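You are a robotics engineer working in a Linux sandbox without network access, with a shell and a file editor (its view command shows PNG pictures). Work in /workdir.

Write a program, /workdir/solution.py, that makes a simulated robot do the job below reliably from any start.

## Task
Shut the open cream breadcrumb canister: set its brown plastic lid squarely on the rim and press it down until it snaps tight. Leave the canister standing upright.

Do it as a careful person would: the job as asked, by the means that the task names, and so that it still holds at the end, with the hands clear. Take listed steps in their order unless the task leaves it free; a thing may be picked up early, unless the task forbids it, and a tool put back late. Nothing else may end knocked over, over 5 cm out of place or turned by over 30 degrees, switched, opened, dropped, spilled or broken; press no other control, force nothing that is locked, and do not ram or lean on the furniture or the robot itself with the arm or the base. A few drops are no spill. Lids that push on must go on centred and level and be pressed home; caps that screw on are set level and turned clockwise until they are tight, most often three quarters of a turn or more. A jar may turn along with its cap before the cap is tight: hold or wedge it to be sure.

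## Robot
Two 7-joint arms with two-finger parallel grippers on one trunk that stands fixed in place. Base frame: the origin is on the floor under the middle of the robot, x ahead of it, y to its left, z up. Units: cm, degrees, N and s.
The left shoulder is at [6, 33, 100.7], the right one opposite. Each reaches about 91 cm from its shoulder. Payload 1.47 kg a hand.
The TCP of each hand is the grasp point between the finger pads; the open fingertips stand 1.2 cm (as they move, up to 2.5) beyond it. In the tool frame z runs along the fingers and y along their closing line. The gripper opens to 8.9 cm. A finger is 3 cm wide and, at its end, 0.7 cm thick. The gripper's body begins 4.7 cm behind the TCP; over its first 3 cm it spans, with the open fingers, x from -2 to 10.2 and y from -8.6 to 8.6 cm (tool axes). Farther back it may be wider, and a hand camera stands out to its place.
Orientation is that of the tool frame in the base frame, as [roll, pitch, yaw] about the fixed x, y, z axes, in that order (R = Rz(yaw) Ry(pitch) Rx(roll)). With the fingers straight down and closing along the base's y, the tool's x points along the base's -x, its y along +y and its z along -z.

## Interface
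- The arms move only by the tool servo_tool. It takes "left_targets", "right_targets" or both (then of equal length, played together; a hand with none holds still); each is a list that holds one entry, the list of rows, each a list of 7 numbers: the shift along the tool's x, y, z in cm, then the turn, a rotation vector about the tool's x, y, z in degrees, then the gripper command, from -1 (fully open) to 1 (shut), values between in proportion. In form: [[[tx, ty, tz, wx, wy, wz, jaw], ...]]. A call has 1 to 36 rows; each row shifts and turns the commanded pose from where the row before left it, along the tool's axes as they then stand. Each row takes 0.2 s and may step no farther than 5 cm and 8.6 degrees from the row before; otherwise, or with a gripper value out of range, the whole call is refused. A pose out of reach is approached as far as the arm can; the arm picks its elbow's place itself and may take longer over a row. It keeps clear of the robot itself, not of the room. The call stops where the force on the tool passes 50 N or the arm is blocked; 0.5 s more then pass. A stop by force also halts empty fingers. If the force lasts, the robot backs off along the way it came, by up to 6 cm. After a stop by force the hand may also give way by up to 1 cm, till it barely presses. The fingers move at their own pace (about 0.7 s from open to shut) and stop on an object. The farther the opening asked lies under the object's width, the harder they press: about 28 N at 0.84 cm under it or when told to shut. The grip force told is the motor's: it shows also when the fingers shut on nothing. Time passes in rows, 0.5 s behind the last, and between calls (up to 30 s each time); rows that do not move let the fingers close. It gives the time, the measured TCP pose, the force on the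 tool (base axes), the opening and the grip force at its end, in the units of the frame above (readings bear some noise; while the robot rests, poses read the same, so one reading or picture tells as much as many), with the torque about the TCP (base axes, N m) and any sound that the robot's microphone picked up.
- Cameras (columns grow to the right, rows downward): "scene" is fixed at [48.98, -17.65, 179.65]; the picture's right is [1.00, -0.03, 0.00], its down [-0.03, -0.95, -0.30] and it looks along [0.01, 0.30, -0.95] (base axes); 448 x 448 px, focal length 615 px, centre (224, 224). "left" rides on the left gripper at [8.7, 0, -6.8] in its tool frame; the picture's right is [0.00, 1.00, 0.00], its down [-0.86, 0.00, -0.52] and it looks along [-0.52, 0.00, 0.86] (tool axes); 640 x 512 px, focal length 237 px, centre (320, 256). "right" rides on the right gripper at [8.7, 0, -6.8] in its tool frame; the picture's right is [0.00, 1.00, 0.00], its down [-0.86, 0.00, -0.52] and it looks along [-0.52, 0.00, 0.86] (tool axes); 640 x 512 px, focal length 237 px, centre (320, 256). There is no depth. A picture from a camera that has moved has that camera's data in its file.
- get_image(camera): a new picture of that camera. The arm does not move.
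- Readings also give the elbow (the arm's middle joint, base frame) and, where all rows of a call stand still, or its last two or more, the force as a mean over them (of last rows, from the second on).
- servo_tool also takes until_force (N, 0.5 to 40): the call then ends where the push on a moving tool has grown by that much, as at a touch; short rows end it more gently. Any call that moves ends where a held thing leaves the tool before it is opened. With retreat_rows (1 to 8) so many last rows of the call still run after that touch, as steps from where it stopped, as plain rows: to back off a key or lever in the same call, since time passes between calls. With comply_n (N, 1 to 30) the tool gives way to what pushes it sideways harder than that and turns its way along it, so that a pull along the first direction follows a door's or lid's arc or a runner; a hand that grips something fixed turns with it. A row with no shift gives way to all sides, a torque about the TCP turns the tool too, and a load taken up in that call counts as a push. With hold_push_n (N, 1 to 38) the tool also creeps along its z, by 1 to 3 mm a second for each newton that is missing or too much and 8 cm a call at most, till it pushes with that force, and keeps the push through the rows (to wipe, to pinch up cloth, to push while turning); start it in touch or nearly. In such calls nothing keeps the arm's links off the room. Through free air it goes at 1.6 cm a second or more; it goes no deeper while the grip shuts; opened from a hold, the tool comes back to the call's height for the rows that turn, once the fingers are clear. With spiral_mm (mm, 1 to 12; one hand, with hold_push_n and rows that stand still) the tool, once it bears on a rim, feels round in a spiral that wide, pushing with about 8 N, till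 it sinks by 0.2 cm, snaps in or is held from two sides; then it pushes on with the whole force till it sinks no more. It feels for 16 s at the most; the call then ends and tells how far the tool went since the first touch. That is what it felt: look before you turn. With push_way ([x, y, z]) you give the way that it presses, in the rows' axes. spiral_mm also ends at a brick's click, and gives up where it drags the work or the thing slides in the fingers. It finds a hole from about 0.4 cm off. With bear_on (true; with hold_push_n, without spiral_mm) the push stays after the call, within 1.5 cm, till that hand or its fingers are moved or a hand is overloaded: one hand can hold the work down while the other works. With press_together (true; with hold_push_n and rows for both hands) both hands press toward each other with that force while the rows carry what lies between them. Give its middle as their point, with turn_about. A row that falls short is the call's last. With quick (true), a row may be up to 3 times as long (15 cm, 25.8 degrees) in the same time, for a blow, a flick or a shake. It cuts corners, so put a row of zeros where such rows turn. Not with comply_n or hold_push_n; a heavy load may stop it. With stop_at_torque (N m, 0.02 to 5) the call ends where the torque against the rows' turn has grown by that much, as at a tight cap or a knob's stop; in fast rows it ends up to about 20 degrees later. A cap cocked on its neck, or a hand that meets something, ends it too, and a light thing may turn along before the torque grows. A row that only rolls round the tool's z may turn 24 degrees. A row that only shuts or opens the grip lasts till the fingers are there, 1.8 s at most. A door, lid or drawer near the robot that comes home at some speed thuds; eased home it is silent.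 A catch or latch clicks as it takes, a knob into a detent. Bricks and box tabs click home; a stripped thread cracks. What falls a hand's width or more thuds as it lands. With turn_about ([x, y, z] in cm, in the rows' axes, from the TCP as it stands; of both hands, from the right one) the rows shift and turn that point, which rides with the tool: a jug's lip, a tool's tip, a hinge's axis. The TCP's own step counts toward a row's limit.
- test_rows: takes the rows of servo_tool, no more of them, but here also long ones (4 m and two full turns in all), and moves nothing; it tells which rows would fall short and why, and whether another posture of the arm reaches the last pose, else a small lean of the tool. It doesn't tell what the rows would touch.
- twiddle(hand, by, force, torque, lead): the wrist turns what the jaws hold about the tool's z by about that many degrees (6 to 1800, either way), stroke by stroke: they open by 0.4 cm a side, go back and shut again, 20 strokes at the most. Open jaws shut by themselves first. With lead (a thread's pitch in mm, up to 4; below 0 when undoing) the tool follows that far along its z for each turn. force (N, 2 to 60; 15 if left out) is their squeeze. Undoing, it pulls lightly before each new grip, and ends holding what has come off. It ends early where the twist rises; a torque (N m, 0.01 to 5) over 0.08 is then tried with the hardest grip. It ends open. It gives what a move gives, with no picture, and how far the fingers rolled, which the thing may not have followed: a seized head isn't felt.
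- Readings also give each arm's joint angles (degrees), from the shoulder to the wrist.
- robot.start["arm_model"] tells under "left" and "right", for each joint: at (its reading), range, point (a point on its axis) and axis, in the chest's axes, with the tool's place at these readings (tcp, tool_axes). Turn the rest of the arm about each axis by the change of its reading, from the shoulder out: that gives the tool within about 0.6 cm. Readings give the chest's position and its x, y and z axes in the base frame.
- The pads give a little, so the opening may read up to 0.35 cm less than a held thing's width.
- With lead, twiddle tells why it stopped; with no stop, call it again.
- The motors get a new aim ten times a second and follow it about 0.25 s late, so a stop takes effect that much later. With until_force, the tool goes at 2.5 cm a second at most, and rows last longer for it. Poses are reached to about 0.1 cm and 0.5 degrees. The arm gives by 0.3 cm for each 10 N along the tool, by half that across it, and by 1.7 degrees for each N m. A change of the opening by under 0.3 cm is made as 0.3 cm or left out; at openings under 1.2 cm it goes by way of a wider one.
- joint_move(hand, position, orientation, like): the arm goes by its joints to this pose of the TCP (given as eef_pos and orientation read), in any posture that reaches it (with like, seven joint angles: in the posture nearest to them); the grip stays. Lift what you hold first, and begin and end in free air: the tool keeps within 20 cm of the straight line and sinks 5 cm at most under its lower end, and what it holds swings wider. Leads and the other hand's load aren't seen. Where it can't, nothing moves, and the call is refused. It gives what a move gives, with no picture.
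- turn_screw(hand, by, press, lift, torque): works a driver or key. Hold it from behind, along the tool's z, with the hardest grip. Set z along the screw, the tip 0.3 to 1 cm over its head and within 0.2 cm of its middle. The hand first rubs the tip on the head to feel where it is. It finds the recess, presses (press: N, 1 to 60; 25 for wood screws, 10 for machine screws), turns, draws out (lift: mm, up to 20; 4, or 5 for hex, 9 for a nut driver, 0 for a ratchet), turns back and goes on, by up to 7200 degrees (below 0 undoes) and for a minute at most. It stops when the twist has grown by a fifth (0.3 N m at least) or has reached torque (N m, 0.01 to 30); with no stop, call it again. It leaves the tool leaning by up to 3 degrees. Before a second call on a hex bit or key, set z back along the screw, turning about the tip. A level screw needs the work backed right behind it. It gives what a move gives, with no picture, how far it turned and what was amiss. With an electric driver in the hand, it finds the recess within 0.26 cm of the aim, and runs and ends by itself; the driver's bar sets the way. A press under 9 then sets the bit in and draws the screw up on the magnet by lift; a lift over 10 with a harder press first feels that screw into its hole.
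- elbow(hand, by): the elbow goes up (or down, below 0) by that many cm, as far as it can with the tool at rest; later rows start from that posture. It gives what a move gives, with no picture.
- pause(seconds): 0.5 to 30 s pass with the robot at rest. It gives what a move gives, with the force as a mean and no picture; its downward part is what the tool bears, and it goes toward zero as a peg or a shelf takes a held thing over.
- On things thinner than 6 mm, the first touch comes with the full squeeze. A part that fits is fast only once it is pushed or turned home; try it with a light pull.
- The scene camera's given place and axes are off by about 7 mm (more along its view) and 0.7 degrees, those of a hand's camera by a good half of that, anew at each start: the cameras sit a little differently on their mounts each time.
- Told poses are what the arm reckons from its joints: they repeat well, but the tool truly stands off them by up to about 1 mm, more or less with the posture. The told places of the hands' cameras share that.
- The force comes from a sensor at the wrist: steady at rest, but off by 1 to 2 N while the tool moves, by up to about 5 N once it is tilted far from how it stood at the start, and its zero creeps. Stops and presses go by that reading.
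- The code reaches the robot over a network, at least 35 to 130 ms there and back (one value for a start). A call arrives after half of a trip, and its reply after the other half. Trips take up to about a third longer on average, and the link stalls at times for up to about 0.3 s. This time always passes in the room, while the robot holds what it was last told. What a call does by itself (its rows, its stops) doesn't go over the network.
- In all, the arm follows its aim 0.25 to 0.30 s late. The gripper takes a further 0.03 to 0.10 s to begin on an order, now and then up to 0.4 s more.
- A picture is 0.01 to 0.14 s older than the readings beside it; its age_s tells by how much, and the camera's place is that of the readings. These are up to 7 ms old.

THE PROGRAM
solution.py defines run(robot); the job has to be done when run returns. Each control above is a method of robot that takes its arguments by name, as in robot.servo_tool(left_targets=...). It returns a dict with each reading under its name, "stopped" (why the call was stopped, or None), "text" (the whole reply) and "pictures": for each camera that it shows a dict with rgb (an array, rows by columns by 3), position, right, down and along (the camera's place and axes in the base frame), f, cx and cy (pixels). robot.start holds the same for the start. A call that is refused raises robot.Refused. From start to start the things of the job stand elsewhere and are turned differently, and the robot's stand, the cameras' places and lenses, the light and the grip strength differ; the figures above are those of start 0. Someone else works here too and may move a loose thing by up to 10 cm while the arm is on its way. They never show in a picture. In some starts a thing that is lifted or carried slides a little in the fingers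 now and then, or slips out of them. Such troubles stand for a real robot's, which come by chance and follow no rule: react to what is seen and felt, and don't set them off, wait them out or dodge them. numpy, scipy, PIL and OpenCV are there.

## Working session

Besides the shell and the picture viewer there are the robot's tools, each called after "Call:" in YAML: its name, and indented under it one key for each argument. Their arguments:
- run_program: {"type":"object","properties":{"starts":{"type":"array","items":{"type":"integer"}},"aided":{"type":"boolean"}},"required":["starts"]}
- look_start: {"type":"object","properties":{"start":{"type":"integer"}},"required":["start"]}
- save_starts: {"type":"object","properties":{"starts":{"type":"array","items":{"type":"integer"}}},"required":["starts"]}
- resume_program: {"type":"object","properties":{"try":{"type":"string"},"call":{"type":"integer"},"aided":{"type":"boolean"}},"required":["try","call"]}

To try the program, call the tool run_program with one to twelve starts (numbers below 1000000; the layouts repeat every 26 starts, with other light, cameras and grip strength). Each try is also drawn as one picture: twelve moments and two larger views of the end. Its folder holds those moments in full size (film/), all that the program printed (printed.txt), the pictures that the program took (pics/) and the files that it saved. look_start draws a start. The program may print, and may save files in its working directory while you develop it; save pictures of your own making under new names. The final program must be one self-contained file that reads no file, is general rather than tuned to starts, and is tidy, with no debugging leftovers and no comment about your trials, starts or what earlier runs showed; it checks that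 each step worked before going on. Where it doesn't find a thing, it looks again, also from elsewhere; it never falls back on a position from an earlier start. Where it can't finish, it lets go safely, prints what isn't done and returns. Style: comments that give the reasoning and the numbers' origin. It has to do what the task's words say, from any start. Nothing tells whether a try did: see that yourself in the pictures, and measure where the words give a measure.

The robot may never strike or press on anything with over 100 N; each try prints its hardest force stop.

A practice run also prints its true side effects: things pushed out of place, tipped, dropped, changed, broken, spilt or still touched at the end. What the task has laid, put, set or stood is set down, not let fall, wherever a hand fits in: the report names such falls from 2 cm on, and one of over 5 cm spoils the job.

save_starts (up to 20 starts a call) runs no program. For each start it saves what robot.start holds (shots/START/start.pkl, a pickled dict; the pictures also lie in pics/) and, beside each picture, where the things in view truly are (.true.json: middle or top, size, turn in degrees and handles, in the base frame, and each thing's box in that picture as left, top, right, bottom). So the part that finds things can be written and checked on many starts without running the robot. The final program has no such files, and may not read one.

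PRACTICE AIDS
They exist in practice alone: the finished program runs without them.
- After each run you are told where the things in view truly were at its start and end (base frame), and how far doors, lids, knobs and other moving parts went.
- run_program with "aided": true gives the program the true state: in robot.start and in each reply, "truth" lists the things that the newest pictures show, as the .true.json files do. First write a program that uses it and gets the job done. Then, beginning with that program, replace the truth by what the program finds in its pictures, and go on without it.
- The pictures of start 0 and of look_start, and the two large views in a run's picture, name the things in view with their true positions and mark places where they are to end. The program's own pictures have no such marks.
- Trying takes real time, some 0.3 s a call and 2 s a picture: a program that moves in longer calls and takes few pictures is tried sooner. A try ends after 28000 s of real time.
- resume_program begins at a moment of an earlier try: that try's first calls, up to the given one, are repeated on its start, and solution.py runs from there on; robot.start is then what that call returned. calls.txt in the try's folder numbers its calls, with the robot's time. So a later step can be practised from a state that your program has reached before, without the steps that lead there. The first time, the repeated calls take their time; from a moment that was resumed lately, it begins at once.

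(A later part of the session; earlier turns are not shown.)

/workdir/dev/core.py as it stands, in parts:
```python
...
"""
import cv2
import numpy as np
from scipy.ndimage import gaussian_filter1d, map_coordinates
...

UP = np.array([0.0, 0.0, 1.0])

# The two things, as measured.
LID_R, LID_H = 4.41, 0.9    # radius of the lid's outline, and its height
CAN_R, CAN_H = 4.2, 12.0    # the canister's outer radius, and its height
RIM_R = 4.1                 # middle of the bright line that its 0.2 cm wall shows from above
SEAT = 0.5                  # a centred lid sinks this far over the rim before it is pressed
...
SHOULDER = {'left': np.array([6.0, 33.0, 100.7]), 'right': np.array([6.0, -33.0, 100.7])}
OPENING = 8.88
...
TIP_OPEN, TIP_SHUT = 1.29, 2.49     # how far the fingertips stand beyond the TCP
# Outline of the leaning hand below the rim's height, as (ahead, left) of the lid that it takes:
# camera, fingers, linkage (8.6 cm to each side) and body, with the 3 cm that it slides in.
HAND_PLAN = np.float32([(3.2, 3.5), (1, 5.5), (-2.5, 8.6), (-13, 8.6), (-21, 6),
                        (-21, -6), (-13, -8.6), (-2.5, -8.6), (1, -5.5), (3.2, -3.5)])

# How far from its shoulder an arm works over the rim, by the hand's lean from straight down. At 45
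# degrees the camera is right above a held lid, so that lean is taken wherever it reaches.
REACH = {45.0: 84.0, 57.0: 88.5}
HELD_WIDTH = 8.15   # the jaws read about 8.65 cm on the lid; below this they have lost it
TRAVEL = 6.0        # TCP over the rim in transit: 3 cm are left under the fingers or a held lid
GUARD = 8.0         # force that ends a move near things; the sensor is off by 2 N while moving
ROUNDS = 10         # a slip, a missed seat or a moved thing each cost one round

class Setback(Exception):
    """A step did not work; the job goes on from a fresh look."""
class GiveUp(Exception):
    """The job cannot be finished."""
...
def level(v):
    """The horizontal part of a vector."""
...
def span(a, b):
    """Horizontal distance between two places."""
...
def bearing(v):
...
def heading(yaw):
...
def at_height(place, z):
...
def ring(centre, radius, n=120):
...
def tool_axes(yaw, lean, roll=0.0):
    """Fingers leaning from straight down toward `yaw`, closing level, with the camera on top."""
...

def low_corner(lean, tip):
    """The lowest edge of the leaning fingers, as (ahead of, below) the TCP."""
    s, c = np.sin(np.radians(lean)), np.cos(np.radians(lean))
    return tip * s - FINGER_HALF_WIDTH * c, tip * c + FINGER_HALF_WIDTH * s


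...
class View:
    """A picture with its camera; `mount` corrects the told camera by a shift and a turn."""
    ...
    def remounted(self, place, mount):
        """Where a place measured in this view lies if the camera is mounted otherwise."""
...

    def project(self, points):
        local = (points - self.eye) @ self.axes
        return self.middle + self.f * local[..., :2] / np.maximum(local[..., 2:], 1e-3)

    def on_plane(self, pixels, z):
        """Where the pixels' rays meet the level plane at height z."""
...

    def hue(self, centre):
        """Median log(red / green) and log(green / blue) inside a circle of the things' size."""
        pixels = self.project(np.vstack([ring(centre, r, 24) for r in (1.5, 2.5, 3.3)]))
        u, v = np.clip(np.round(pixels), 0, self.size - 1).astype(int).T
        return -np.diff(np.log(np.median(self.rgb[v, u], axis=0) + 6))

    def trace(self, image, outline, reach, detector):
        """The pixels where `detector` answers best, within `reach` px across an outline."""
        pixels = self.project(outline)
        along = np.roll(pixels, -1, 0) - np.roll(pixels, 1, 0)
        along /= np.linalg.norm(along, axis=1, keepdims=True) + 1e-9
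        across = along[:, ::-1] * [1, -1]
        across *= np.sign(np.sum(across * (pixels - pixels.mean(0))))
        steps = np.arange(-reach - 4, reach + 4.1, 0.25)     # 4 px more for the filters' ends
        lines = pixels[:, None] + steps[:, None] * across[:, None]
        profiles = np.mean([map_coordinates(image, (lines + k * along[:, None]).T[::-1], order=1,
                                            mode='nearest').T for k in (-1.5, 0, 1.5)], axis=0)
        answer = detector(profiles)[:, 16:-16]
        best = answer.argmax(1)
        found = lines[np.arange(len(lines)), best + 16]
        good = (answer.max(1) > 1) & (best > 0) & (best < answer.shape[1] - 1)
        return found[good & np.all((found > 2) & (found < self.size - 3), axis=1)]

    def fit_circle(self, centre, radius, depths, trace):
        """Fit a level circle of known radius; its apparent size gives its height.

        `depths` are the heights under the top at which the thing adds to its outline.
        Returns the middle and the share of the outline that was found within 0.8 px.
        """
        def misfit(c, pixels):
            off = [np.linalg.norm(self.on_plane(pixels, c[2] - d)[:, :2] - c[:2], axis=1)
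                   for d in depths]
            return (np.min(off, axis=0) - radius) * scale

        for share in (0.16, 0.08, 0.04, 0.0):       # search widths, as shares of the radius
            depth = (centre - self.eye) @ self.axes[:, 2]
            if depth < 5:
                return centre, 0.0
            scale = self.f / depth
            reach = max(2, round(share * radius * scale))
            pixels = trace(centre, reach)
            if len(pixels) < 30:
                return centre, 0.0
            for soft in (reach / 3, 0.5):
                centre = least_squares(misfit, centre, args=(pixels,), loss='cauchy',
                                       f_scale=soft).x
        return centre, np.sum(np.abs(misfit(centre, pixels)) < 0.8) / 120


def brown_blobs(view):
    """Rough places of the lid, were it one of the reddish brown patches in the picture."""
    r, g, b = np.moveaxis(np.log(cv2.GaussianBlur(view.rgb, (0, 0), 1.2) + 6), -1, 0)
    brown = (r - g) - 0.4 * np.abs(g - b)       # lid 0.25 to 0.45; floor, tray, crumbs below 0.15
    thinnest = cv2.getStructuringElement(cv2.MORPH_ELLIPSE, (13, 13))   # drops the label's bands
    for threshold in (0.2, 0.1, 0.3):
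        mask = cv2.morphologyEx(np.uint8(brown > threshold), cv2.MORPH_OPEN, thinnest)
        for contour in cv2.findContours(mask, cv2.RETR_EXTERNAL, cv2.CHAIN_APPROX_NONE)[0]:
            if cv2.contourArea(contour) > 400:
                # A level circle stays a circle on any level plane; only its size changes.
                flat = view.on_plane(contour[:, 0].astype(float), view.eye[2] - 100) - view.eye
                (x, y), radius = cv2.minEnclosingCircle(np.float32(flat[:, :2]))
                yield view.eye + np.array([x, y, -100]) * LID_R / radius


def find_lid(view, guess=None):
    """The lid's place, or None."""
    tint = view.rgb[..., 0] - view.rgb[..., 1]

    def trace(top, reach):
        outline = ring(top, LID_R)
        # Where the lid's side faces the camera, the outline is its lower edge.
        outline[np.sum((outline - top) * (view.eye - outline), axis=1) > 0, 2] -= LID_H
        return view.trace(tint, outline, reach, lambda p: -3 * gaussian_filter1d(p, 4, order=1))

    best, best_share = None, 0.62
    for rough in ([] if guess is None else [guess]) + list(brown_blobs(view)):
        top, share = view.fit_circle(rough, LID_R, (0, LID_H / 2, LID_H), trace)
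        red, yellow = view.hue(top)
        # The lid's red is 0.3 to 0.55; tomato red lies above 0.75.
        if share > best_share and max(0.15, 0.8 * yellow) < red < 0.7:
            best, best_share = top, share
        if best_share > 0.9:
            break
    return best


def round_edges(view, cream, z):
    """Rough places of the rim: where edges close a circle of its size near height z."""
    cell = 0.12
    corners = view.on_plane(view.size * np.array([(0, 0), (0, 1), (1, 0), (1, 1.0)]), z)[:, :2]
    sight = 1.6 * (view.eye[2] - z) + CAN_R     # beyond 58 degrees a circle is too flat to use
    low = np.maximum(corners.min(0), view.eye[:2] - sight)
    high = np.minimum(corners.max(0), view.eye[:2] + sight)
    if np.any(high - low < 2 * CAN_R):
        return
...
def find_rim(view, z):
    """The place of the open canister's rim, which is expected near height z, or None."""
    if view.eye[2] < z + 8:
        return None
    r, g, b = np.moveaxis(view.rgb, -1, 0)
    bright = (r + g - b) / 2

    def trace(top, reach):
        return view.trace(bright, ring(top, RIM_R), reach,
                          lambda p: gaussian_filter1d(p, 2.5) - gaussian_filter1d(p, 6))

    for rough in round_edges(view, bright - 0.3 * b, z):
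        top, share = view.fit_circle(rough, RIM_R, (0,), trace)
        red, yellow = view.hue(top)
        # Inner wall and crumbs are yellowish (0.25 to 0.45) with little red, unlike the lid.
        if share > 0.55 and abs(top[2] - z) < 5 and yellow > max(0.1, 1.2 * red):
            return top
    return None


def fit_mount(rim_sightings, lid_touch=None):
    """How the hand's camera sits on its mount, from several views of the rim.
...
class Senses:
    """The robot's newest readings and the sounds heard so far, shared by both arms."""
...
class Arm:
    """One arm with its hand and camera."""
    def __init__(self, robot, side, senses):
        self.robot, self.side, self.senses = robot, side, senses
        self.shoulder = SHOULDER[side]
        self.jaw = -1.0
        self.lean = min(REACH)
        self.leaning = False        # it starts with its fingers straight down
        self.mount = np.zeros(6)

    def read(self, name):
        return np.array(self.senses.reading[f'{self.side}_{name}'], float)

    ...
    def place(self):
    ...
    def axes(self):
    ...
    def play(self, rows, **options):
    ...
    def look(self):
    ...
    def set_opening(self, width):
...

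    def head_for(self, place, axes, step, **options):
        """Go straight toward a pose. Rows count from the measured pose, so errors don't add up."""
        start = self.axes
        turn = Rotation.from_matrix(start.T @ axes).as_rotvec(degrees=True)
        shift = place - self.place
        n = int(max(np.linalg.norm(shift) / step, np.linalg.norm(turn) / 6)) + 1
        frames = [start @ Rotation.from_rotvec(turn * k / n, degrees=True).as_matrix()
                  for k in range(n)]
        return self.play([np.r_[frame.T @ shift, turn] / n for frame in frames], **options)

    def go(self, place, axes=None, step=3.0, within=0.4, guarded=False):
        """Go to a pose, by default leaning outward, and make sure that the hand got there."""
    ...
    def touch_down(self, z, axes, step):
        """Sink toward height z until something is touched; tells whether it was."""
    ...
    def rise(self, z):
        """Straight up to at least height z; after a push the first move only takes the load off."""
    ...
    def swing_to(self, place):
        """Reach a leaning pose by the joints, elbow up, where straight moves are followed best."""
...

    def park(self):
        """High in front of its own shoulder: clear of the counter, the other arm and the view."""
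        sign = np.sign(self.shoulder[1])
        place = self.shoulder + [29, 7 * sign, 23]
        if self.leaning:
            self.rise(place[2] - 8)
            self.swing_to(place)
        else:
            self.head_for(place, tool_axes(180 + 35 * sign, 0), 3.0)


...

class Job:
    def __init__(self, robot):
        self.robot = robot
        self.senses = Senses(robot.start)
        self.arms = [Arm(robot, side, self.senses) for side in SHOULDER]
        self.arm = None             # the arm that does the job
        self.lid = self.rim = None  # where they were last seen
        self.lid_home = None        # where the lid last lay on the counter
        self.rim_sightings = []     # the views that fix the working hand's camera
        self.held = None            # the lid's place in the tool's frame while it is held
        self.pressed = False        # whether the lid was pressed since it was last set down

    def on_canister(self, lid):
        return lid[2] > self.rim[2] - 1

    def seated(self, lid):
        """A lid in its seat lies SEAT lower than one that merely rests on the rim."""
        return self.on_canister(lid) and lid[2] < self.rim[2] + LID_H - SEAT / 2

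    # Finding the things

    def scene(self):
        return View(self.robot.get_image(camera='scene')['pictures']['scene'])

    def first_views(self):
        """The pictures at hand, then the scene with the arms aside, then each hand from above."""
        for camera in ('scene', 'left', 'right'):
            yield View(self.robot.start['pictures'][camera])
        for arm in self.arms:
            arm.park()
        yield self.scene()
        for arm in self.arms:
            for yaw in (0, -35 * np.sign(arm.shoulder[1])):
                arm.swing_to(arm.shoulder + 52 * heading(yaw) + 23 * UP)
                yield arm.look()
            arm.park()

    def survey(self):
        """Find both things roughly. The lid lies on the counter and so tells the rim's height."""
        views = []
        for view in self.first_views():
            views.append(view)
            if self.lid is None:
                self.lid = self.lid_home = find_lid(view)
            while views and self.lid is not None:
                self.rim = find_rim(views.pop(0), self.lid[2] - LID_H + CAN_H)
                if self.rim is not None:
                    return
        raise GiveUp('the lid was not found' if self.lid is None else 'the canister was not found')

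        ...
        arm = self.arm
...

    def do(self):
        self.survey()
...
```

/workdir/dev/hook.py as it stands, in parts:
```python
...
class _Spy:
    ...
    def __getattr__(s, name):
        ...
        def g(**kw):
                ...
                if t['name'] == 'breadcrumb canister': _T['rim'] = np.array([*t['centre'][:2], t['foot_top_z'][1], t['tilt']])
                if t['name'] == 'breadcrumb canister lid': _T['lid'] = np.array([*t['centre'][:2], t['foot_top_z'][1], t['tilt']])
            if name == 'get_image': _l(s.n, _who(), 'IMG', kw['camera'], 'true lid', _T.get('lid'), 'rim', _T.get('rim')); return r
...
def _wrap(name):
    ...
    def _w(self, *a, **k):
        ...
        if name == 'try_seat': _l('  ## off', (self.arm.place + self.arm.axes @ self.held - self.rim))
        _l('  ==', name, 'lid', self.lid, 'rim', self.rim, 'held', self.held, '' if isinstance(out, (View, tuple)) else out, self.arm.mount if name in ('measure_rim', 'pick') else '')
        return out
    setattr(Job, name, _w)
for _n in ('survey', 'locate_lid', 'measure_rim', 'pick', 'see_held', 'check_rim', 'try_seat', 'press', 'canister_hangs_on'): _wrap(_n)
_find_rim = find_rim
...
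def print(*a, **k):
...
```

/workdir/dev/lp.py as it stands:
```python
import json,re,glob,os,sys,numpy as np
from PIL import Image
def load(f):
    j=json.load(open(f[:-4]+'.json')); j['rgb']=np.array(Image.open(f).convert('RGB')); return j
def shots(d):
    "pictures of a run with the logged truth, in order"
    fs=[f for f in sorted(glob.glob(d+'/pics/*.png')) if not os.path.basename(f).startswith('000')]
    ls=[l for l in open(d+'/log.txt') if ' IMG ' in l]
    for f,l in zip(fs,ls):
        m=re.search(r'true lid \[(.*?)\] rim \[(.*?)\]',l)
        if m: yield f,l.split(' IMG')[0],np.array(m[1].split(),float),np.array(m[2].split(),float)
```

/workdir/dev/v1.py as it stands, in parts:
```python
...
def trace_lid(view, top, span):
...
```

```bash
cd /workdir && cp dev/core.py dev/core_v1.py && python3 - <<'E'
s=open('dev/core.py').read()
def rep(a,b,cnt=1):
    global s
    assert s.count(a)==cnt,(s.count(a),a)
    s=s.replace(a,b)
def between(a,b,new):
    global s
    i=s.index(a); j=s.index(b,i)
    s=s[:i]+new+s[j:]

rep('import cv2\nimport numpy','import copy\n\nimport cv2\nimport numpy')
rep('UP = np.array([0.0, 0.0, 1.0])\n','UP = np.array([0.0, 0.0, 1.0])\nLEVEL = Rotation.identity()\n')

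# ---- vision
rep('''    def project(self, points):''','''    def untilted(self, centre, tilt):
        """This view of a world turned about `centre`, in which a thing with that tilt is level."""
        view, back = copy.copy(self), tilt.as_matrix().T
        view.eye, view.axes = centre + back @ (self.eye - centre), back @ self.axes
        return view

    def project(self, points):''')
between('    def hue(self, centre):','    def trace(self','''    def colour(self, centre, *radii):
        """The median colour on level circles round a place."""
        pixels = self.project(np.vstack([ring(centre, radius, 36) for radius in radii]))
        u, v = np.clip(np.round(pixels), 0, self.size - 1).astype(int).T
        return np.median(self.rgb[v, u], axis=0)

    def hue(self, centre):
        """log(red / green) and log(green / blue) inside a circle of the things' size."""
        return -np.diff(np.log(self.colour(centre, 1.5, 2.5, 3.3) + 6))

''')
between('    def fit_circle(self','def brown_blobs','''
def fit_circle(views, centre, radius, depths, trace):
    """Fit a circle of known radius; its apparent size gives its height.

    In one view it is taken as level; with more, its tilt is fitted too. `depths` are the heights
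    under the top at which the thing adds to its outline. Returns the middle, the tilt and the
    share of the outline that was found within 0.8 px.
    """
    def tilt(x):
        return Rotation.from_rotvec([*x[3:], 0], degrees=True) if len(x) > 3 else LEVEL

    def levelled(x):
        return [view.untilted(x[:3], tilt(x)) for view in views] if len(x) > 3 else views

    def misfit(x, traces, scales):
        misses = []
        for view, pixels, scale in zip(levelled(x), traces, scales):
            radii = [np.linalg.norm(view.on_plane(pixels, x[2] - depth)[:, :2] - x[:2], axis=1)
                     for depth in depths]
            misses.append((np.min(radii, axis=0) - radius) * scale)
        return np.concatenate(misses)

    x = centre if len(views) == 1 else np.r_[centre, 0, 0]
    # The outline is sought in ever narrower bands, given as shares of the radius.
    for band in (0.16, 0.08, 0.04, 0.0) if len(views) == 1 else (0.16, 0.16, 0.08, 0.04, 0.0):
        distances = np.array([(x[:3] - view.eye) @ view.axes[:, 2] for view in views])
        if distances.min() < 5:
            return centre, LEVEL, 0.0
        scales = [view.f / distance for view, distance in zip(views, distances)]
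        reach = max(2, round(band * radius * max(scales)))
        traces = [trace(view, x[:3], reach) for view in levelled(x)]
        if min(map(len, traces)) < 30:
            return centre, LEVEL, 0.0
        for soft in (reach / 3, 0.5):
            x = least_squares(misfit, x, args=(traces, scales), loss='cauchy', f_scale=soft).x
    return x[:3], tilt(x), np.sum(np.abs(misfit(x, traces, scales)) < 0.8) / 120 / len(views)


''')
between('def find_lid(view','        red, yellow = view.hue(top)\n        # The lid','''def trace_lid(view, top, reach):
    """The lid's outline: where the picture ceases to be reddish."""
    outline = ring(top, LID_R)
    # Where the lid's side faces the camera, the outline is its lower edge.
    outline[np.sum((outline - top) * (view.eye - outline), axis=1) > 0, 2] -= LID_H
    return view.trace(view.rgb[..., 0] - view.rgb[..., 1], outline, reach,
                      lambda profiles: -3 * gaussian_filter1d(profiles, 4, order=1))


def fit_lid(views, rough):
    return fit_circle(views, rough, LID_R, (0, LID_H / 2, LID_H), trace_lid)


def find_lid(view, guess=None):
    """The place of the lid, taken as level, or None."""
    best, best_share = None, 0.62
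    for rough in ([] if guess is None else [guess]) + list(brown_blobs(view)):
        top, _, share = fit_lid([view], rough)
''')
rep('''def round_edges(''','''def shows_underside(view, lid):
    """The lid's top is evenly lit; inside its skirt it is a quarter darker than 1 cm farther in."""
    return view.colour(lid, 3.8, 3.95).sum() < 0.88 * view.colour(lid, 2.6, 2.9).sum()


def round_edges(''')
between('''    r, g, b = np.moveaxis(view.rgb, -1, 0)
    bright =''','''        red, yellow = view.hue(top)
        # Inner''','''    r, g, b = np.moveaxis(view.rgb, -1, 0)
    bright = (r + g - b) / 2

    def trace(view, top, reach):
        return view.trace(bright, ring(top, RIM_R), reach,
                          lambda p: gaussian_filter1d(p, 2.5) - gaussian_filter1d(p, 6))

    for rough in round_edges(view, bright - 0.3 * b, z):
        top, _, share = fit_circle([view], rough, RIM_R, (0,), trace)
''')
open('dev/core.py','w').write(s)
E
cat dev/t7.py | head -50
python3 - <<'E'
import sys; sys.path.insert(0,'/workdir/dev')
from lp import *
import core as C
np.set_printoptions(precision=2,suppress=True,linewidth=200)
for d in ['013_start0','013_start3','013_start7','013_start5','013_start8']:
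    S=list(shots('/workdir/runs/'+d)); n=0
    for (f,who,lid,rim),(f2,who2,lid2,_) in zip(S,S[1:]):
        if 'locate' in who and 'see_lid' in who2:
            n+=1
            if n>6: break
            v=C.View(load(f)); v2=C.View(load(f2)); t=C.find_lid(v)
            if t is None: continue
            top,tilt,share=C.fit_lid([v,v2],t)
            print(d[4:],who2.split()[1][:6],'true',lid,'level',t,'fit',top,'tilt %.1f'%np.degrees(tilt.magnitude()),'down %.0f'%C.bearing(tilt.apply(C.UP)),'off %.2f %.0f'%(C.span(lid,rim),C.bearing(lid-rim)),'share %.2f'%share, C.shows_underside(v,top))
E
```

```text
import sys, pickle, json, glob, time; sys.path.insert(0,'dev')
from core import *
np.set_printoptions(precision=2, suppress=True, linewidth=190)
def tru(things,n):
    for t in things:
        if t['name']==n: return np.array([*t['centre'][:2], t['foot_top_z'][1]])
def rep(f,t,tol): return '-' if f is None else ('ok' if t is not None and span(f,t)<tol and abs(f[2]-t[2])<tol+1 else 'BAD%s'%f)
from collections import Counter
cnt=Counter(); t0=time.time(); n=0
for d in sorted(glob.glob('shots/*'),key=lambda s:int(s.split('/')[1])):
    S=pickle.load(open(d+'/start.pkl','rb')); th=json.load(open(d+'/pics/000_scene.true.json'))['things']
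    L=tru(th,'breadcrumb canister lid'); C=tru(th,'breadcrumb canister')
    for cam in ('scene','left','right'):
        v=View(S['pictures'][cam]); a=rep(find_lid(v),L,3); b=rep(find_rim(v,102+np.random.uniform(-2.5,2.5)),C,3); n+=1
        cnt[cam,'lid',a[:3]]+=1; cnt[cam,'rim',b[:3]]+=1
        if 'BAD' in a+b or (cam=='scene' and '-' in a+b): print(d,cam,a,b)
for st in range(1,13):
    for s in pickle.load(open(f'runs/009_start{st}/shots.pkl','rb')):
        v=View(s['pic']); L=tru(s['truth'],'breadcrumb canister lid'); C=tru(s['truth'],'breadcrumb canister')
        a=rep(find_lid(v),L,1.6); b=rep(find_rim(v,102+np.random.uniform(-1,1)),C,1.6); n+=1
        cnt[s['tag'],'lid',a[:3]]+=1; cnt[s['tag'],'rim',b[:3]]+=1
        if 'BAD' in a+b: print(st,s['tag'],a,L,b,C)
tags=list(dict.fromkeys(k[0] for k in cnt))
for t in tags: print(t,{k[1:]:v for k,v in sorted(cnt.items()) if k[0]==t})
print((time.time()-t0)/n)
start0 pick/s true [ 55.9 -10.6  90.9   0. ] level [ 55.89 -11.26  90.16] fit [ 55.89 -11.24  90.15] tilt 1.9 down -83 off 28.01 -114 share 1.00 False
start0 press/ true [ 69.   13.8 103.7   9. ] level [ 69.25  13.35 101.52] fit [ 69.35  13.27 101.9 ] tilt 10.2 down -30 off 1.86 -36 share 0.90 False
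start0 pick/s true [ 69.4  13.7 103.8  10. ] level [ 69.59  13.22 101.56] fit [ 69.74  13.14 101.85] tilt 11.0 down -29 off 2.20 -30 share 0.99 False
start0 pick/s true [ 69.4  13.7 103.8  10. ] level [ 69.6   13.23 101.58] fit [ 69.73  13.15 101.87] tilt 11.0 down -29 off 2.20 -30 share 0.99 False
start0 pick/s true [ 69.4  13.7 103.8  10. ] level [ 69.59  13.21 101.57] fit [ 69.73  13.15 101.84] tilt 10.6 down -30 off 2.20 -30 share 0.98 False
start0 pick/s true [ 69.4  13.7 103.8  10. ] level [ 69.61  13.23 101.58] fit [ 69.75  13.14 101.86] tilt 10.9 down -28 off 2.20 -30 share 1.00 False
start3 pick/s true [45.3 -7.1 90.9  0. ] level [45.22 -6.79 90.94] fit [45.23 -6.79 90.89] tilt 1.1 down -20 off 12.73 -129 share 1.00 False
start3 press/ true [ 53.7   2.3 103.3   6. ] level [ 53.58   2.7  102.62] fit [ 53.61   2.74 102.66] tilt 3.3 down 71 off 0.64 -51 share 0.85 False
start3 pick/s true [ 53.8   2.4 103.3   6. ] level [ 53.68   2.74 102.67] fit [ 53.76   2.67 102.7 ] tilt 6.3 down -36 off 0.64 -51 share 0.99 False
start3 pick/s true [ 54.1   1.7 103.6   8. ] level [ 53.97   2.04 102.58] fit [ 54.04   1.93 102.73] tilt 8.4 down -56 off 1.34 -63 share 0.97 False
start3 pick/s true [ 51.8 -20.9  94.8  21. ] level [ 52.01 -20.65  91.66] fit [ 51.71 -20.53  92.49] tilt 21.7 down 149 off 23.86 -94 share 1.00 False
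start7 pick/s true [ 52.3 -14.1  90.9   0. ] level [ 52.86 -14.03  90.62] fit [ 52.87 -14.01  90.53] tilt 1.2 down -92 off 15.17 -158 share 1.00 False
start7 press/ true [ 63.8  -9.5 103.6  11. ] level [ 64.52  -9.25 102.1 ] fit [ 64.34  -9.26 102.22] tilt 10.2 down -165 off 2.79 -159 share 0.88 False
start7 pick/s true [ 64.   -9.5 103.6  11. ] level [ 64.7   -9.21 102.23] fit [ 64.53  -9.24 102.23] tilt 9.4 down -174 off 2.69 -158 share 1.00 False
start7 pick/s true [ 64.3  -9.3 103.5  10. ] level [ 65.02  -9.11 102.24] fit [ 64.86  -9.16 102.23] tilt 8.9 down -163 off 2.56 -159 share 1.00 False
start7 pick/s true [ 64.6 -10.2 103.6  11. ] level [ 65.23  -9.91 102.14] fit [ 65.1  -10.01 102.2 ] tilt 9.3 down -141 off 2.84 -141 share 1.00 False
start7 pick/s true [ 64.9 -11.  103.7  12. ] level [ 65.55 -10.68 101.98] fit [ 65.43 -10.82 102.12] tilt 10.3 down -129 off 3.26 -130 share 0.99 False
start5 pick/s true [ 55.9 -10.6  90.9   0. ] level [ 55.95 -10.73  90.17] fit [ 55.96 -10.75  90.11] tilt 2.3 down 104 off 29.87 -123 share 0.99 False
start5 press/ true [ 72.   14.5 102.4   0. ] level [ 72.2   14.38 101.66] fit [ 72.2   14.43 101.66] tilt 3.4 down 86 off 0.10 180 share 0.89 False
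start8 pick/s true [ 52.3 -14.1  90.9   0. ] level [ 52.34 -14.34  90.7 ] fit [ 52.33 -14.34  90.61] tilt 5.0 down 136 off 23.77 -119 share 0.94 False
start8 press/ true [ 63.8   6.6 102.4   0. ] level [ 63.88   6.43 102.21] fit [ 63.81   6.39 102.25] tilt 5.4 down -161 off 0.10 -90 share 0.88 False
```

```bash
cd /workdir && python3 - <<'E'
s=open('dev/core.py').read()
def rep(a,b,cnt=1):
    global s
    assert s.count(a)==cnt,(s.count(a),a)
    s=s.replace(a,b)
def between(a,b,new):
    global s
    i=s.index(a); j=s.index(b,i)
    s=s[:i]+new+s[j:]

# ---- constants
between('# Outline of the leaning hand','# How far from its shoulder','''# Outline of the leaning hand below the rim's height, as (ahead, left) of the lid that it takes:
# camera, fingers, linkage (8.6 cm to each side), body and wrist, with the 3 cm that it slides in.
HAND_PLAN = np.float32([(3.2, 3.5), (1, 5.5), (-2.5, 8.6), (-13, 8.6), (-30, 6),
                        (-30, -6), (-13, -8.6), (-2.5, -8.6), (1, -5.5), (3.2, -3.5)])

''')
rep('''GUARD = 8.0 ''','''HOVER = 1.0         # a carried lid passes this far over the rim, so that a slip is no real fall
GUARD = 8.0 ''')
rep('ROUNDS = 10         # a slip, a missed seat or a moved thing each cost one round','ROUNDS = 30         # a slip, a missed seat, a moved thing or turning the lid each take a round')

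rep('''def low_corner(''','''def straight_rows(start, end, step):
    """Rows from one pose (place, axes) to another, of at most `step` cm and 6 degrees each."""
    shift = end[0] - start[0]
    turn = Rotation.from_matrix(start[1].T @ end[1]).as_rotvec(degrees=True)
    n = int(max(np.linalg.norm(shift) / step, np.linalg.norm(turn) / 6)) + 1
    frames = [start[1] @ Rotation.from_rotvec(turn * k / n, degrees=True).as_matrix()
              for k in range(n)]
    return [np.r_[frame.T @ shift, turn] / n for frame in frames]


def low_corner(''')

# ---- arm
rep('''        self.mount = np.zeros(6)

    def read''','''        self.mount = np.zeros(6)
        self.height_doubt = 1.3     # how far off its camera may be about heights

    def read''')
between('    def head_for(','    def go(','''    def head_for(self, place, axes, step, corner=None, **options):
        """Go straight toward a pose, or by way of a corner, where a still row lets the arm catch up.

        Rows count from the measured pose, so errors don't add up.
        """
        start, rows = (self.place, self.axes), []
        if corner is not None:
            rows = straight_rows(start, (corner, self.axes), step) + [np.zeros(6)]
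            start = corner, self.axes
        return self.play(rows + straight_rows(start, (place, axes), step), **options)

''')
rep('''    def park(self):''','''    def hover(self, place, z):
        """Bring the camera, which is 2 cm ahead of the TCP, as nearly over a place as it goes."""
        # The arm reaches less far higher up, and cannot fold up closer than 36 cm.
        reach = REACH[self.lean] - 0.4 * (z - self.shoulder[2])
        distance = np.clip(span(place, self.shoulder) - 2, 36, reach)
        self.go(at_height(self.shoulder + distance * heading(self.outward(place)), z))

    def park(self):''')

i=s.index('class Job:')
s=s[:i]+'''class Job:
    def __init__(self, robot):
        self.robot = robot
        self.senses = Senses(robot.start)
        self.arms = [Arm(robot, side, self.senses) for side in SHOULDER]
        self.arm = None             # the arm that does the job
        self.rim = self.lid = None  # where they were last seen
        self.tilt = LEVEL           # the lid's
        self.upside_down = False
        self.home = None            # where the lid was first found: free counter for certain
        self.missed_at = None       # where the lid lay when it last could not be taken
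        self.rim_sightings = []     # the views that fix the working hand's camera
        self.held = None            # the lid's place in the tool's frame while it is held
        self.grip_lean = None       # the hand's lean at which the held lid is level
        self.pressed = False        # whether the lid was pressed since it was last set down

    def on_canister(self):
        return self.lid[2] > self.rim[2] - 2

    def seated(self):
        """In its seat the lid is level and SEAT lower than on the rim; cocked, it tilts 3 degrees."""
        return (self.on_canister() and self.lid[2] < self.rim[2] + LID_H - SEAT / 2
                and np.degrees(self.tilt.magnitude()) < 2.5 and not self.upside_down)

    # Finding the things

    def scene(self):
        return View(self.robot.get_image(camera='scene')['pictures']['scene'])

    def first_views(self):
        """The pictures at hand, then the scene with the arms aside, then each hand from above."""
        for camera in ('scene', 'left', 'right'):
            yield View(self.robot.start['pictures'][camera])
        for arm in self.arms:
            arm.park()
        yield self.scene()
        for arm in self.arms:
            for yaw in (0, -35 * np.sign(arm.shoulder[1])):
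                arm.swing_to(arm.shoulder + 52 * heading(yaw) + 23 * UP)
                yield arm.look()
            arm.park()

    def survey(self):
        """Find both things roughly. The lid lies on the counter and so tells the rim's height."""
        views = []
        for view in self.first_views():
            views.append(view)
            if self.lid is None:
                self.lid = self.home = find_lid(view)
            while views and self.lid is not None:
                self.rim = find_rim(views.pop(0), self.lid[2] - LID_H + CAN_H)
                if self.rim is not None:
                    return
        raise GiveUp('the lid was not found' if self.lid is None else 'the canister was not found')

    def search(self, find, last, name):
        """Look for a thing from over its last place, then from higher up and from all round it."""
        arm = self.arm
        stations = [(last, TRAVEL + 2), (last, TRAVEL + 8)]
        stations += [(place, TRAVEL + 8) for place in ring(last, 16, 5)]
        arm.rise(self.rim[2] + TRAVEL)
        for place, height in stations + [(None, None)]:
            if place is not None:
                arm.hover(place, self.rim[2] + height)
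            view = self.scene() if place is None else arm.look()
            found = find(view)
            if found is not None:
                return found, view
        raise GiveUp(f'the {name} is no longer to be found')

    def search_rim(self, last):
        return self.search(lambda view: find_rim(view, self.rim[2]), last, 'canister')[0]

    def locate_lid(self):
        """See from right above the lid which side is up, and with a slanting view how it tilts."""
        def find(view):
            lid = find_lid(view)
            return lid if lid is not None and -CAN_H - 3 < lid[2] - self.rim[2] < 4 else None

        arm = self.arm
        for _ in range(3):
            last = self.lid
            self.lid, above = self.search(find, last, 'lid')
            if span(last, self.lid) < 4:
                break
        self.upside_down = shows_underside(above, self.lid)
        # About 30 degrees off upright, and from a little to one side, which needs less room.
        way = heading(arm.outward(self.lid) + 30)
        arm.hover(self.lid - 0.55 * (above.eye[2] - self.lid[2]) * way, self.rim[2] + TRAVEL)
        self.lid, self.tilt, share = fit_lid([above, arm.look()], self.lid)
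        if share < 0.6:
            raise Setback('the two views of the lid disagree')
        if not self.on_canister() and np.degrees(self.tilt.magnitude()) < 5:
            self.tilt = LEVEL       # from this far the tilt is good to 2 degrees: it lies flat
        if self.seated() or (self.on_canister() and span(self.lid, self.rim) > CAN_R):
            self.rim = at_height(self.lid, self.rim[2])     # the lid shows where the canister is

    def stand_off(self):
        """The TCP's place from which the rim shows beside a held lid.

        It lies toward the lid's first place, so over the counter; 11 cm off, so that the lid
        hides none of the rim; and at most 65 degrees round from behind, or a finger would.
        """
        outward = self.arm.outward(self.rim)
        side = np.clip((bearing(self.rim - self.home) - outward + 180) % 360 - 180, -65, 65)
        return self.rim - heading(outward) - 11 * heading(outward + side) + 4.5 * UP

    def measure_rim(self):
        """Measure the rim; the first time from five poses, which gives the camera's true mount.

        The last pose is the one in which the lid is to be set on, so that what error is left in
        the camera and the arm is the same for the rim and for the held lid, and cancels.
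        """
        arm = self.arm
        self.rim = self.search_rim(self.rim)
        if span(self.rim, arm.shoulder) > REACH[arm.lean]:
            raise Setback('the canister stands too far for this hand')
        outward = arm.outward(self.rim)
        ahead = heading(outward)
        poses = [(self.rim - 8 * ahead + 13 * UP, None),
                 (self.rim - 2.5 * ahead + 8 * UP, tool_axes(outward, arm.lean, 35)),
                 (self.rim - 2.5 * ahead + 8 * UP, tool_axes(outward, arm.lean, -35)),
                 (self.stand_off(), None),
                 (self.rim - ahead + 4.5 * UP, None)]
        sightings = []
        for place, axes in poses[-1:] if self.rim_sightings else poses:
            arm.go(place, axes)
            view = arm.look()
            rim = find_rim(view, self.rim[2])
            if rim is None or span(rim, self.rim) > 2:
                raise Setback('the canister is not where it was')
            sightings.append((view, rim))
        if not self.rim_sightings:
            mount, disagreement = fit_mount(sightings)
            if disagreement > 0.15:
                raise Setback('the views of the rim disagree')
            arm.mount, self.rim_sightings = mount, sightings
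        self.rim = view.remounted(rim, arm.mount)

    def see_lid(self, tolerance):
        """Measure the lid anew, at its known tilt; it has to be about where it is expected."""
        view = self.arm.look()
        lid = find_lid(view.untilted(self.lid, self.tilt), self.lid)
        if lid is None or span(lid, self.lid) > tolerance or abs(lid[2] - self.lid[2]) > 1.5:
            raise Setback('the lid is not where it should be')
        self.lid = self.lid + self.tilt.apply(lid - self.lid)
        return view

    # Choosing an arm and keeping it clear of the canister

    def clearance(self, place, yaw):
        """The room between the canister and a hand that holds the lid at a place beside it."""
        x, y, _ = span(self.rim, place) * heading(bearing(self.rim - place) - yaw)
        return -cv2.pointPolygonTest(HAND_PLAN, (float(x), float(y)), True) - CAN_R

    def wrist_turn(self, arm, *places):
        """The least turn from outward that keeps the hand clear at these places, or None."""
        for turn in sorted(range(-90, 91, 5), key=abs):
            if self.on_canister() or all(
                    self.clearance(place, arm.outward(places[0]) + turn) > 0.8 for place in places):
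                return turn
        return None

    def furthest(self, way, limit):
        """How far the lid can be carried along a way while it and the hand stay 1.5 cm clear."""
        for distance in np.arange(0, limit, 0.5):
            place = self.lid + (distance + 0.5) * way
            if min(self.clearance(place, self.arm.outward(place)),
                   span(place, self.rim) - LID_R - CAN_R) < 1.5:
                return distance
        return limit

    def best_arm(self):
        """The arm that reaches both things with the least stretch and turn, and its lean."""
        options = []
        for arm in self.arms:
            stretch = max(span(self.lid, arm.shoulder), span(self.rim, arm.shoulder))
            turn = self.wrist_turn(arm, self.lid)
            leans = [lean for lean in REACH if lean >= arm.lean and stretch < REACH[lean]]
            if leans:
                cost = (120 if turn is None else abs(turn)) + 0.2 * stretch + 3 * max(stretch - 76, 0)
                options.append((cost - 35 * (arm is self.arm), arm, min(leans)))
        if not options:
            raise GiveUp('no hand reaches both the lid and the canister')
        return min(options, key=lambda option: option[0])[1:]

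    def change_arm(self):
        """Bring the best arm over the counter, unless it is there; tells whether it had to."""
        arm, lean = self.best_arm()
        if (arm, lean) == (self.arm, arm.lean):
            return False
        for other in self.arms:
            if other is not arm:
                other.park()
        arm.rise(self.rim[2] + 13)
        arm.lean = lean
        self.arm, self.rim_sightings, arm.height_doubt = arm, [], 1.3
        arm.swing_to(at_height(self.lid - 6 * heading(arm.outward(self.lid)), self.rim[2] + 13))
        return True

    # Taking and leaving the lid

    def feel_counter(self, view, axes):
        """Touch the counter behind the lid; its height completes the camera's mount."""
        arm = self.arm
        lid_over_tcp = LID_H - low_corner(self.grip_lean, TIP_OPEN)[1]
        if not arm.touch_down(self.lid[2] - lid_over_tcp - arm.height_doubt - 0.2, axes, 0.12):
            raise Setback('the fingers found no counter behind the lid')
        top = arm.place[2] + lid_over_tcp
        if top > self.lid[2] + arm.height_doubt:
            raise Setback('the fingers touched something higher than the counter')
        mount, _ = fit_mount(self.rim_sightings, (view, self.lid, top))
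        rim_view, rim = self.rim_sightings[-1]
        self.rim = self.rim + rim_view.remounted(rim, mount) - rim_view.remounted(rim, arm.mount)
        self.lid = at_height(view.remounted(self.lid, mount), top)
        arm.mount = mount

    def pick(self, lean):
        """Take the lid by its side, with the hand tilted as the lid is.

        The lid is as wide as the open jaws, so they cannot come down over it. They slide in
        from behind, just above its lower edge, until they are nearly at its widest, and squeeze.
        """
        arm = self.arm
        self.grip_lean, self.missed_at = lean, self.lid
        yaw = arm.outward(self.lid) + self.wrist_turn(arm, self.lid)
        axes = self.tilt.as_matrix() @ tool_axes(yaw, lean)
        corner_ahead, corner_below = low_corner(lean, TIP_OPEN)
        gap = 0.15                  # the tips come 0.06 cm lower as they close on the lid
        # The pads meet the lid's top edge 0.45 cm short of its middle, where it is 8.85 cm wide.
        lead = corner_ahead + (LID_H - gap) / np.tan(np.radians(lean)) + 0.45

        def grip_place(back=0.0):
            offset = (corner_below + gap - LID_H) * UP - (lead + back) * heading(yaw)
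            return self.lid + self.tilt.apply(offset)

        arm.go(at_height(grip_place(3), self.rim[2] + TRAVEL), axes)
        arm.go(grip_place(3) + 2.5 * UP, axes, guarded=True)
        view = self.see_lid(1.0)
        if not self.on_canister():
            self.feel_counter(view, axes)
        arm.go(grip_place(2.5), axes, step=0.5, within=0.1, guarded=self.on_canister())
        arm.go(grip_place(), axes, step=0.3, within=0.1, guarded=True)
        self.see_lid(0.7)
        # Well under the lid's width for the full squeeze, but not shut: the tips would grow
        # by 1.2 cm into the counter if the lid got away.
        arm.set_opening(7.6)
        if arm.read('width') < 8.45:
            raise Setback('the grip on the lid is too shallow')
        self.held = arm.axes.T @ (self.lid - arm.place)
        self.see_held()
        self.tilt, self.missed_at, arm.height_doubt = LEVEL, None, 0.4

    def check_grip(self):
        arm = self.arm
        self.lid = arm.place + arm.axes @ self.held
        if arm.read('width') < HELD_WIDTH:
            raise Setback('the lid has slipped out of the fingers')

    def see_held(self):
        """Check that the lid is still held, and see where, as it may slide in the fingers."""
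        self.check_grip()
        view = self.see_lid(1.5)
        self.held = self.arm.axes.T @ (self.lid - self.arm.place)
        return view

    def holding(self, lid):
        """The hand's pose that holds the lid level at a place."""
        axes = tool_axes(self.arm.outward(lid), self.grip_lean)
        return lid - axes @ self.held, axes

    def let_go(self):
        """Open, back out the way the fingers came in, and rise."""
        arm = self.arm
        if self.held is not None:
            self.lid, self.held = arm.place + arm.axes @ self.held, None
        arm.set_opening(OPENING)
        behind = arm.place - 3 * heading(bearing(arm.axes[:, 2])) + 0.3 * UP
        if arm.place[2] < self.rim[2] + 4:
            arm.head_for(behind, arm.axes, 0.3, until_force=GUARD)
        arm.rise(self.rim[2] + TRAVEL)

    def clear_hand(self):
        """After a setback: lay a held lid on the counter, and lift the open hand clear."""
        arm = self.arm
        if arm is None:
            return
        if self.held is not None and arm.read('width') > HELD_WIDTH:
            self.check_grip()
            if self.on_canister():
                arm.rise(self.rim[2] + 4.5)
                arm.go(*self.holding(at_height(self.home, self.lid[2] + 1)))
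            axes = tool_axes(bearing(arm.axes[:, 2]), self.grip_lean)
            arm.go(arm.place + 0.5 * UP, axes)
            arm.touch_down(self.rim[2] - CAN_H, axes, 0.3)
        self.let_go()

    # Setting the lid on

    def canister_unmoved(self):
        """Whether the scene camera, which is good to 2 cm, shows it where it was measured."""
        rim = find_rim(self.scene(), self.rim[2])
        return rim is not None and span(rim, self.rim) < 2.5

    def carry(self):
        """Bring the lid over the rim, and keep it no higher than it must be, in case it slips.

        It stays a finger's width over the counter as far as the canister, and goes up and across
        in one move.
        """
        arm = self.arm
        if not self.on_canister():
            way = heading(bearing(self.rim - self.lid))
            distance = self.furthest(way, span(self.rim, self.lid))
            if distance > 2:
                place, axes = self.holding(self.lid + distance * way + 2 * UP)
                arm.head_for(place, axes, 1.5, corner=arm.place + 2 * UP)
                self.check_grip()
        place, axes = self.holding(self.rim + (LID_H + HOVER) * UP)
        arm.head_for(place, axes, 3.5, corner=at_height(arm.place, place[2] + 0.4))
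        self.check_grip()

    def check_rim(self):
        """With the lid in hand, see from beside the canister where it now stands."""
        arm = self.arm
        for _ in range(4):
            arm.rise(self.rim[2] + 4.5)
            if span(self.rim, arm.shoulder) > REACH[arm.lean]:
                raise Setback('the canister stands too far for this hand')
            arm.go(self.stand_off(), tool_axes(arm.outward(self.stand_off()), self.grip_lean))
            rim = find_rim(self.see_held(), self.rim[2])
            if rim is None:
                rim = self.search_rim(self.stand_off())
            shift = span(rim, self.rim)
            # From the side the rim is measured to about 0.05 cm, from above to half of that.
            if shift > 0.1:
                self.rim = at_height(rim, self.rim[2])
            if shift < 0.5:
                arm.go(*self.holding(self.rim + (LID_H + HOVER + 0.4) * UP))
                return
        raise Setback('the canister does not stay in one place')

    def try_seat(self, offset):
        """Centre the lid just over the rim and lower it; tells whether it sank into its seat."""
        arm = self.arm
        gap = 0.4
        over = self.rim + offset + (LID_H + gap) * UP
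        for _ in range(4):
            arm.go(*self.holding(over), step=0.3, within=0.1, guarded=True)
            self.see_held()
            if span(self.lid, over) < 0.04:
                break
        # Slowly, as the stop comes 0.25 s late and the grip is slight.
        touched = arm.touch_down(arm.place[2] - gap - SEAT - 0.5, self.holding(over)[1], 0.05)
        self.check_grip()
        return touched and self.seated()

    def place_lid(self):
        if self.on_canister() or self.canister_unmoved():
            self.carry()
        else:
            self.check_rim()
        # The skirt has 0.13 cm of play on each side; six tries 0.2 cm round cover twice that.
        for tries, offset in enumerate([np.zeros(3), np.zeros(3), *ring(np.zeros(3), 0.2, 6)]):
            if tries == 1:
                self.check_rim()
            self.arm.rise(self.rim[2] + 3)
            if self.try_seat(offset):
                self.let_go()
                return
        raise Setback('the lid does not sink into its seat')

    # Righting a lid that has fallen badly

    def fingertips_on_lid(self, spot, yaw):
        """Set the shut fingertips' lowest edge on a spot of the lid's top."""
        arm = self.arm
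        axes = tool_axes(yaw, arm.lean)
        corner_ahead, corner_below = low_corner(arm.lean, TIP_SHUT)
        contact = spot - corner_ahead * heading(yaw) + corner_below * UP
        arm.go(at_height(contact, self.rim[2] + TRAVEL), axes)
        arm.set_opening(0)
        arm.go(contact + 1.5 * UP, axes, guarded=True)
        if not arm.touch_down(contact[2] - LID_H - 0.8, axes, 0.1):
            raise Setback('the lid was not under the fingers')

    def drag(self, wish):
        """Slide the lid up to 6 cm over the counter, as nearly along `wish` as there is room."""
        arm = self.arm
        for swerve in sorted(range(-90, 91, 30), key=abs):
            way = heading(bearing(wish) + swerve)
            shift = min(6, np.linalg.norm(level(wish))) * way
            spot = self.lid + self.tilt.apply(2.3 * way)    # pulled by its front, it follows
            turn = self.wrist_turn(arm, spot, spot + shift)
            if turn is not None and span(self.lid + shift / 4, self.rim) > min(
                    span(self.lid, self.rim), LID_R + CAN_R + 4):
                break
        else:
            raise GiveUp('the lid lies where no hand gets at it')
        self.fingertips_on_lid(spot, arm.outward(spot) + turn)
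        arm.head_for(arm.place + shift, arm.axes, 0.3, hold_push_n=4,
                     push_way=(arm.axes.T @ -UP).tolist())
        self.lid, self.missed_at = self.lid + shift, None
        arm.rise(self.rim[2] + TRAVEL)
        arm.set_opening(OPENING)

    def turn_over(self):
        """Stand an upturned lid on its edge, a little past upright, and let it tip over.

        Rolling a leaning hand half round turns the lid by the sum of its leans before and after:
        60 and 50 degrees, at which the lid's edge is still lower than the hand's camera.
        """
        arm = self.arm
        self.pick(60)
        yaw = bearing(arm.axes[:, 2])
        # It tips back toward the hand, so it is stood up ahead of where it lay.
        stand = self.lid + self.furthest(heading(yaw), 3.5) * heading(yaw)
        arm.go(arm.place + (LID_R + 2) * UP, tool_axes(yaw, 50), step=2.0)
        # The camera swings round on the side away from the canister.
        roll = np.copysign(160, (self.rim - self.lid) @ heading(yaw + 90))
        arm.play([np.r_[np.zeros(5), roll / 8]] * 8)
        self.check_grip()
        axes = tool_axes(yaw, 50, roll)
        arm.go(at_height(stand, self.lid[2]) - axes @ self.held, axes, step=1.0, guarded=True)
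        arm.touch_down(arm.place[2] - 4, axes, 0.15)
        self.lid, self.held = arm.place + arm.axes @ self.held, None
        arm.set_opening(OPENING)
        arm.rise(self.rim[2] + TRAVEL + 4)

    def free_lid(self):
        """Drag or turn a lid that cannot be taken as it lies; tells whether it had to."""
        if self.on_canister():
            return False
        away = heading(bearing(self.home - self.rim))
        free_place = self.rim + max(span(self.home, self.rim), 15) * away
        turn = self.wrist_turn(self.arm, self.lid)
        cramped = turn is None or abs(turn) > (15 if self.upside_down else 45)
        missed = self.missed_at is not None and span(self.missed_at, self.lid) < 2.5
        if self.tilt is not LEVEL:      # it leans on something: downhill is away from that
            self.drag(6 * heading(bearing(self.tilt.apply(UP))))
        elif (cramped or missed) and span(free_place, self.lid) > 1.5:
            self.drag(free_place - self.lid)
        elif turn is None:
            self.drag(6 * away)
        elif self.upside_down:
            self.turn_over()
        else:
            return False
        return True

    # Pressing it home

    def press(self):
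        """Press the middle of the seated lid with the shut fingertips until it snaps."""
        arm = self.arm
        self.fingertips_on_lid(self.lid, arm.outward(self.lid))
        for force in (25, 35):      # push fits take 30 N at most, and the sensor may be 5 N off
            arm.play([np.zeros(6)] * 6, hold_push_n=force, push_way=(arm.axes.T @ -UP).tolist())
            if 'snap' in self.senses.heard:
                break
        self.pressed = True
        arm.rise(self.rim[2] + TRAVEL)
        arm.set_opening(OPENING)

    def canister_hangs_on(self, free_load):
        """A light pull on the gripped lid: if it is fast, the hand bears the canister's weight."""
        arm = self.arm
        start, axes = arm.place, arm.axes
        arm.go(start + 0.8 * UP, axes, step=0.1)
        if arm.load() - free_load < 0.8:
            return False
        arm.touch_down(start[2] - 0.1, axes, 0.05)
        return True

    def one_round(self):
        """Take the job a step on from whatever state it is in; tells whether it is done."""
        self.change_arm()
        self.locate_lid()
        if self.seated() and not self.pressed:
            self.press()
            return False
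        if self.seated() and 'snap' in self.senses.heard:
            return True
        if not self.on_canister():
            self.measure_rim()
        if self.change_arm() or self.free_lid():
            return False
        maybe_fast = self.pressed and self.on_canister()
        free_load = self.arm.load() if maybe_fast else None
        # A lid that tilts away from the hand must not cost it its lean, and with that its reach.
        self.pick(self.arm.lean + np.degrees(self.tilt.magnitude()))
        if maybe_fast and self.canister_hangs_on(free_load):
            self.let_go()
            return True
        self.pressed, self.senses.heard = False, ''
        self.place_lid()
        return False

'''+s[s.index('    def do(self):'):]
open('dev/core.py','w').write(s)

h=open('dev/hook.py').read()
h=h.replace("_T['lid'] = np.array([*t['centre'][:2], t['foot_top_z'][1], t['tilt']])","_T['lid'] = np.array([*t['centre'][:2], t['centre'][2] + 0.5 * abs(np.cos(np.radians(t['tilt']))), t['tilt']])")
h=h.replace("'held', self.held,","'tilt %.1f' % np.degrees(self.tilt.magnitude()), 'UPSIDE' if self.upside_down else '', 'held', self.held,")
h=h.replace("'canister_hangs_on')","'canister_hangs_on', 'drag', 'turn_over', 'carry', 'canister_unmoved')")
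open('dev/hook.py','w').write(h)
E
python3 -c "import sys; sys.path.insert(0,'dev'); import core"; cat dev/core.py dev/hook.py > solution.py; wc -l dev/core.py
```

```text
1009 dev/core.py
```

Call:
run_program:
  starts: [8,9]
  aided: true

```text
start 8: the program ran to its end; ended at 515 s after 296 calls; force stops 0; side effects: tray was pushed out of place; picture: runs/020_start8/film.png
truly, at the start (base frame, cm): breadcrumb canister middle [63.8, 6.7, 96.0], turned -6.0 degrees; breadcrumb canister lid middle [52.3, -14.1, 90.4], turned -135.0 degrees
truly, at the end (base frame, cm): breadcrumb canister middle [64.7, 6.9, 96.0], turned 1.0 degrees
truly, parts that move: top right drawer unit drawer slides from 0 (shut) to 475 (open) mm: 0 at the start, 0 to 0 on the way, 0 at the end; second right drawer unit drawer slides from 0 (shut) to 475 (open) mm: 0 at the start, 0 to 0 on the way, 0 at the end; third right drawer unit drawer slides from 0 (shut) to 475 (open) mm: 0 at the start, 0 to 0 on the way, 0 at the end
Done: the lid is snapped tight and the canister stands upright.

start 9: the program ran to its end; ended at 134 s after 81 calls; force stops 0; side effects: none; picture: runs/020_start9/film.png
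truly, at the start (base frame, cm): breadcrumb canister middle [71.5, 26.4, 96.0], turned -1.0 degrees; breadcrumb canister lid middle [48.8, -3.5, 90.4], turned -135.0 degrees
truly, at the end (base frame, cm): breadcrumb canister middle [71.5, 26.4, 96.0], turned -1.0 degrees; breadcrumb canister lid middle [71.5, 26.4, 101.9], turned -100.0 degrees
truly, parts that move: top right drawer unit drawer slides from 0 (shut) to 475 (open) mm: 0 at the start, 0 to 0 on the way, 0 at the end; second right drawer unit drawer slides from 0 (shut) to 475 (open) mm: 0 at the start, 0 to 0 on the way, 0 at the end; third right drawer unit drawer slides from 0 (shut) to 475 (open) mm: 0 at the start, 0 to 0 on the way, 0 at the end
Done: the lid is snapped tight and the canister stands upright.
```

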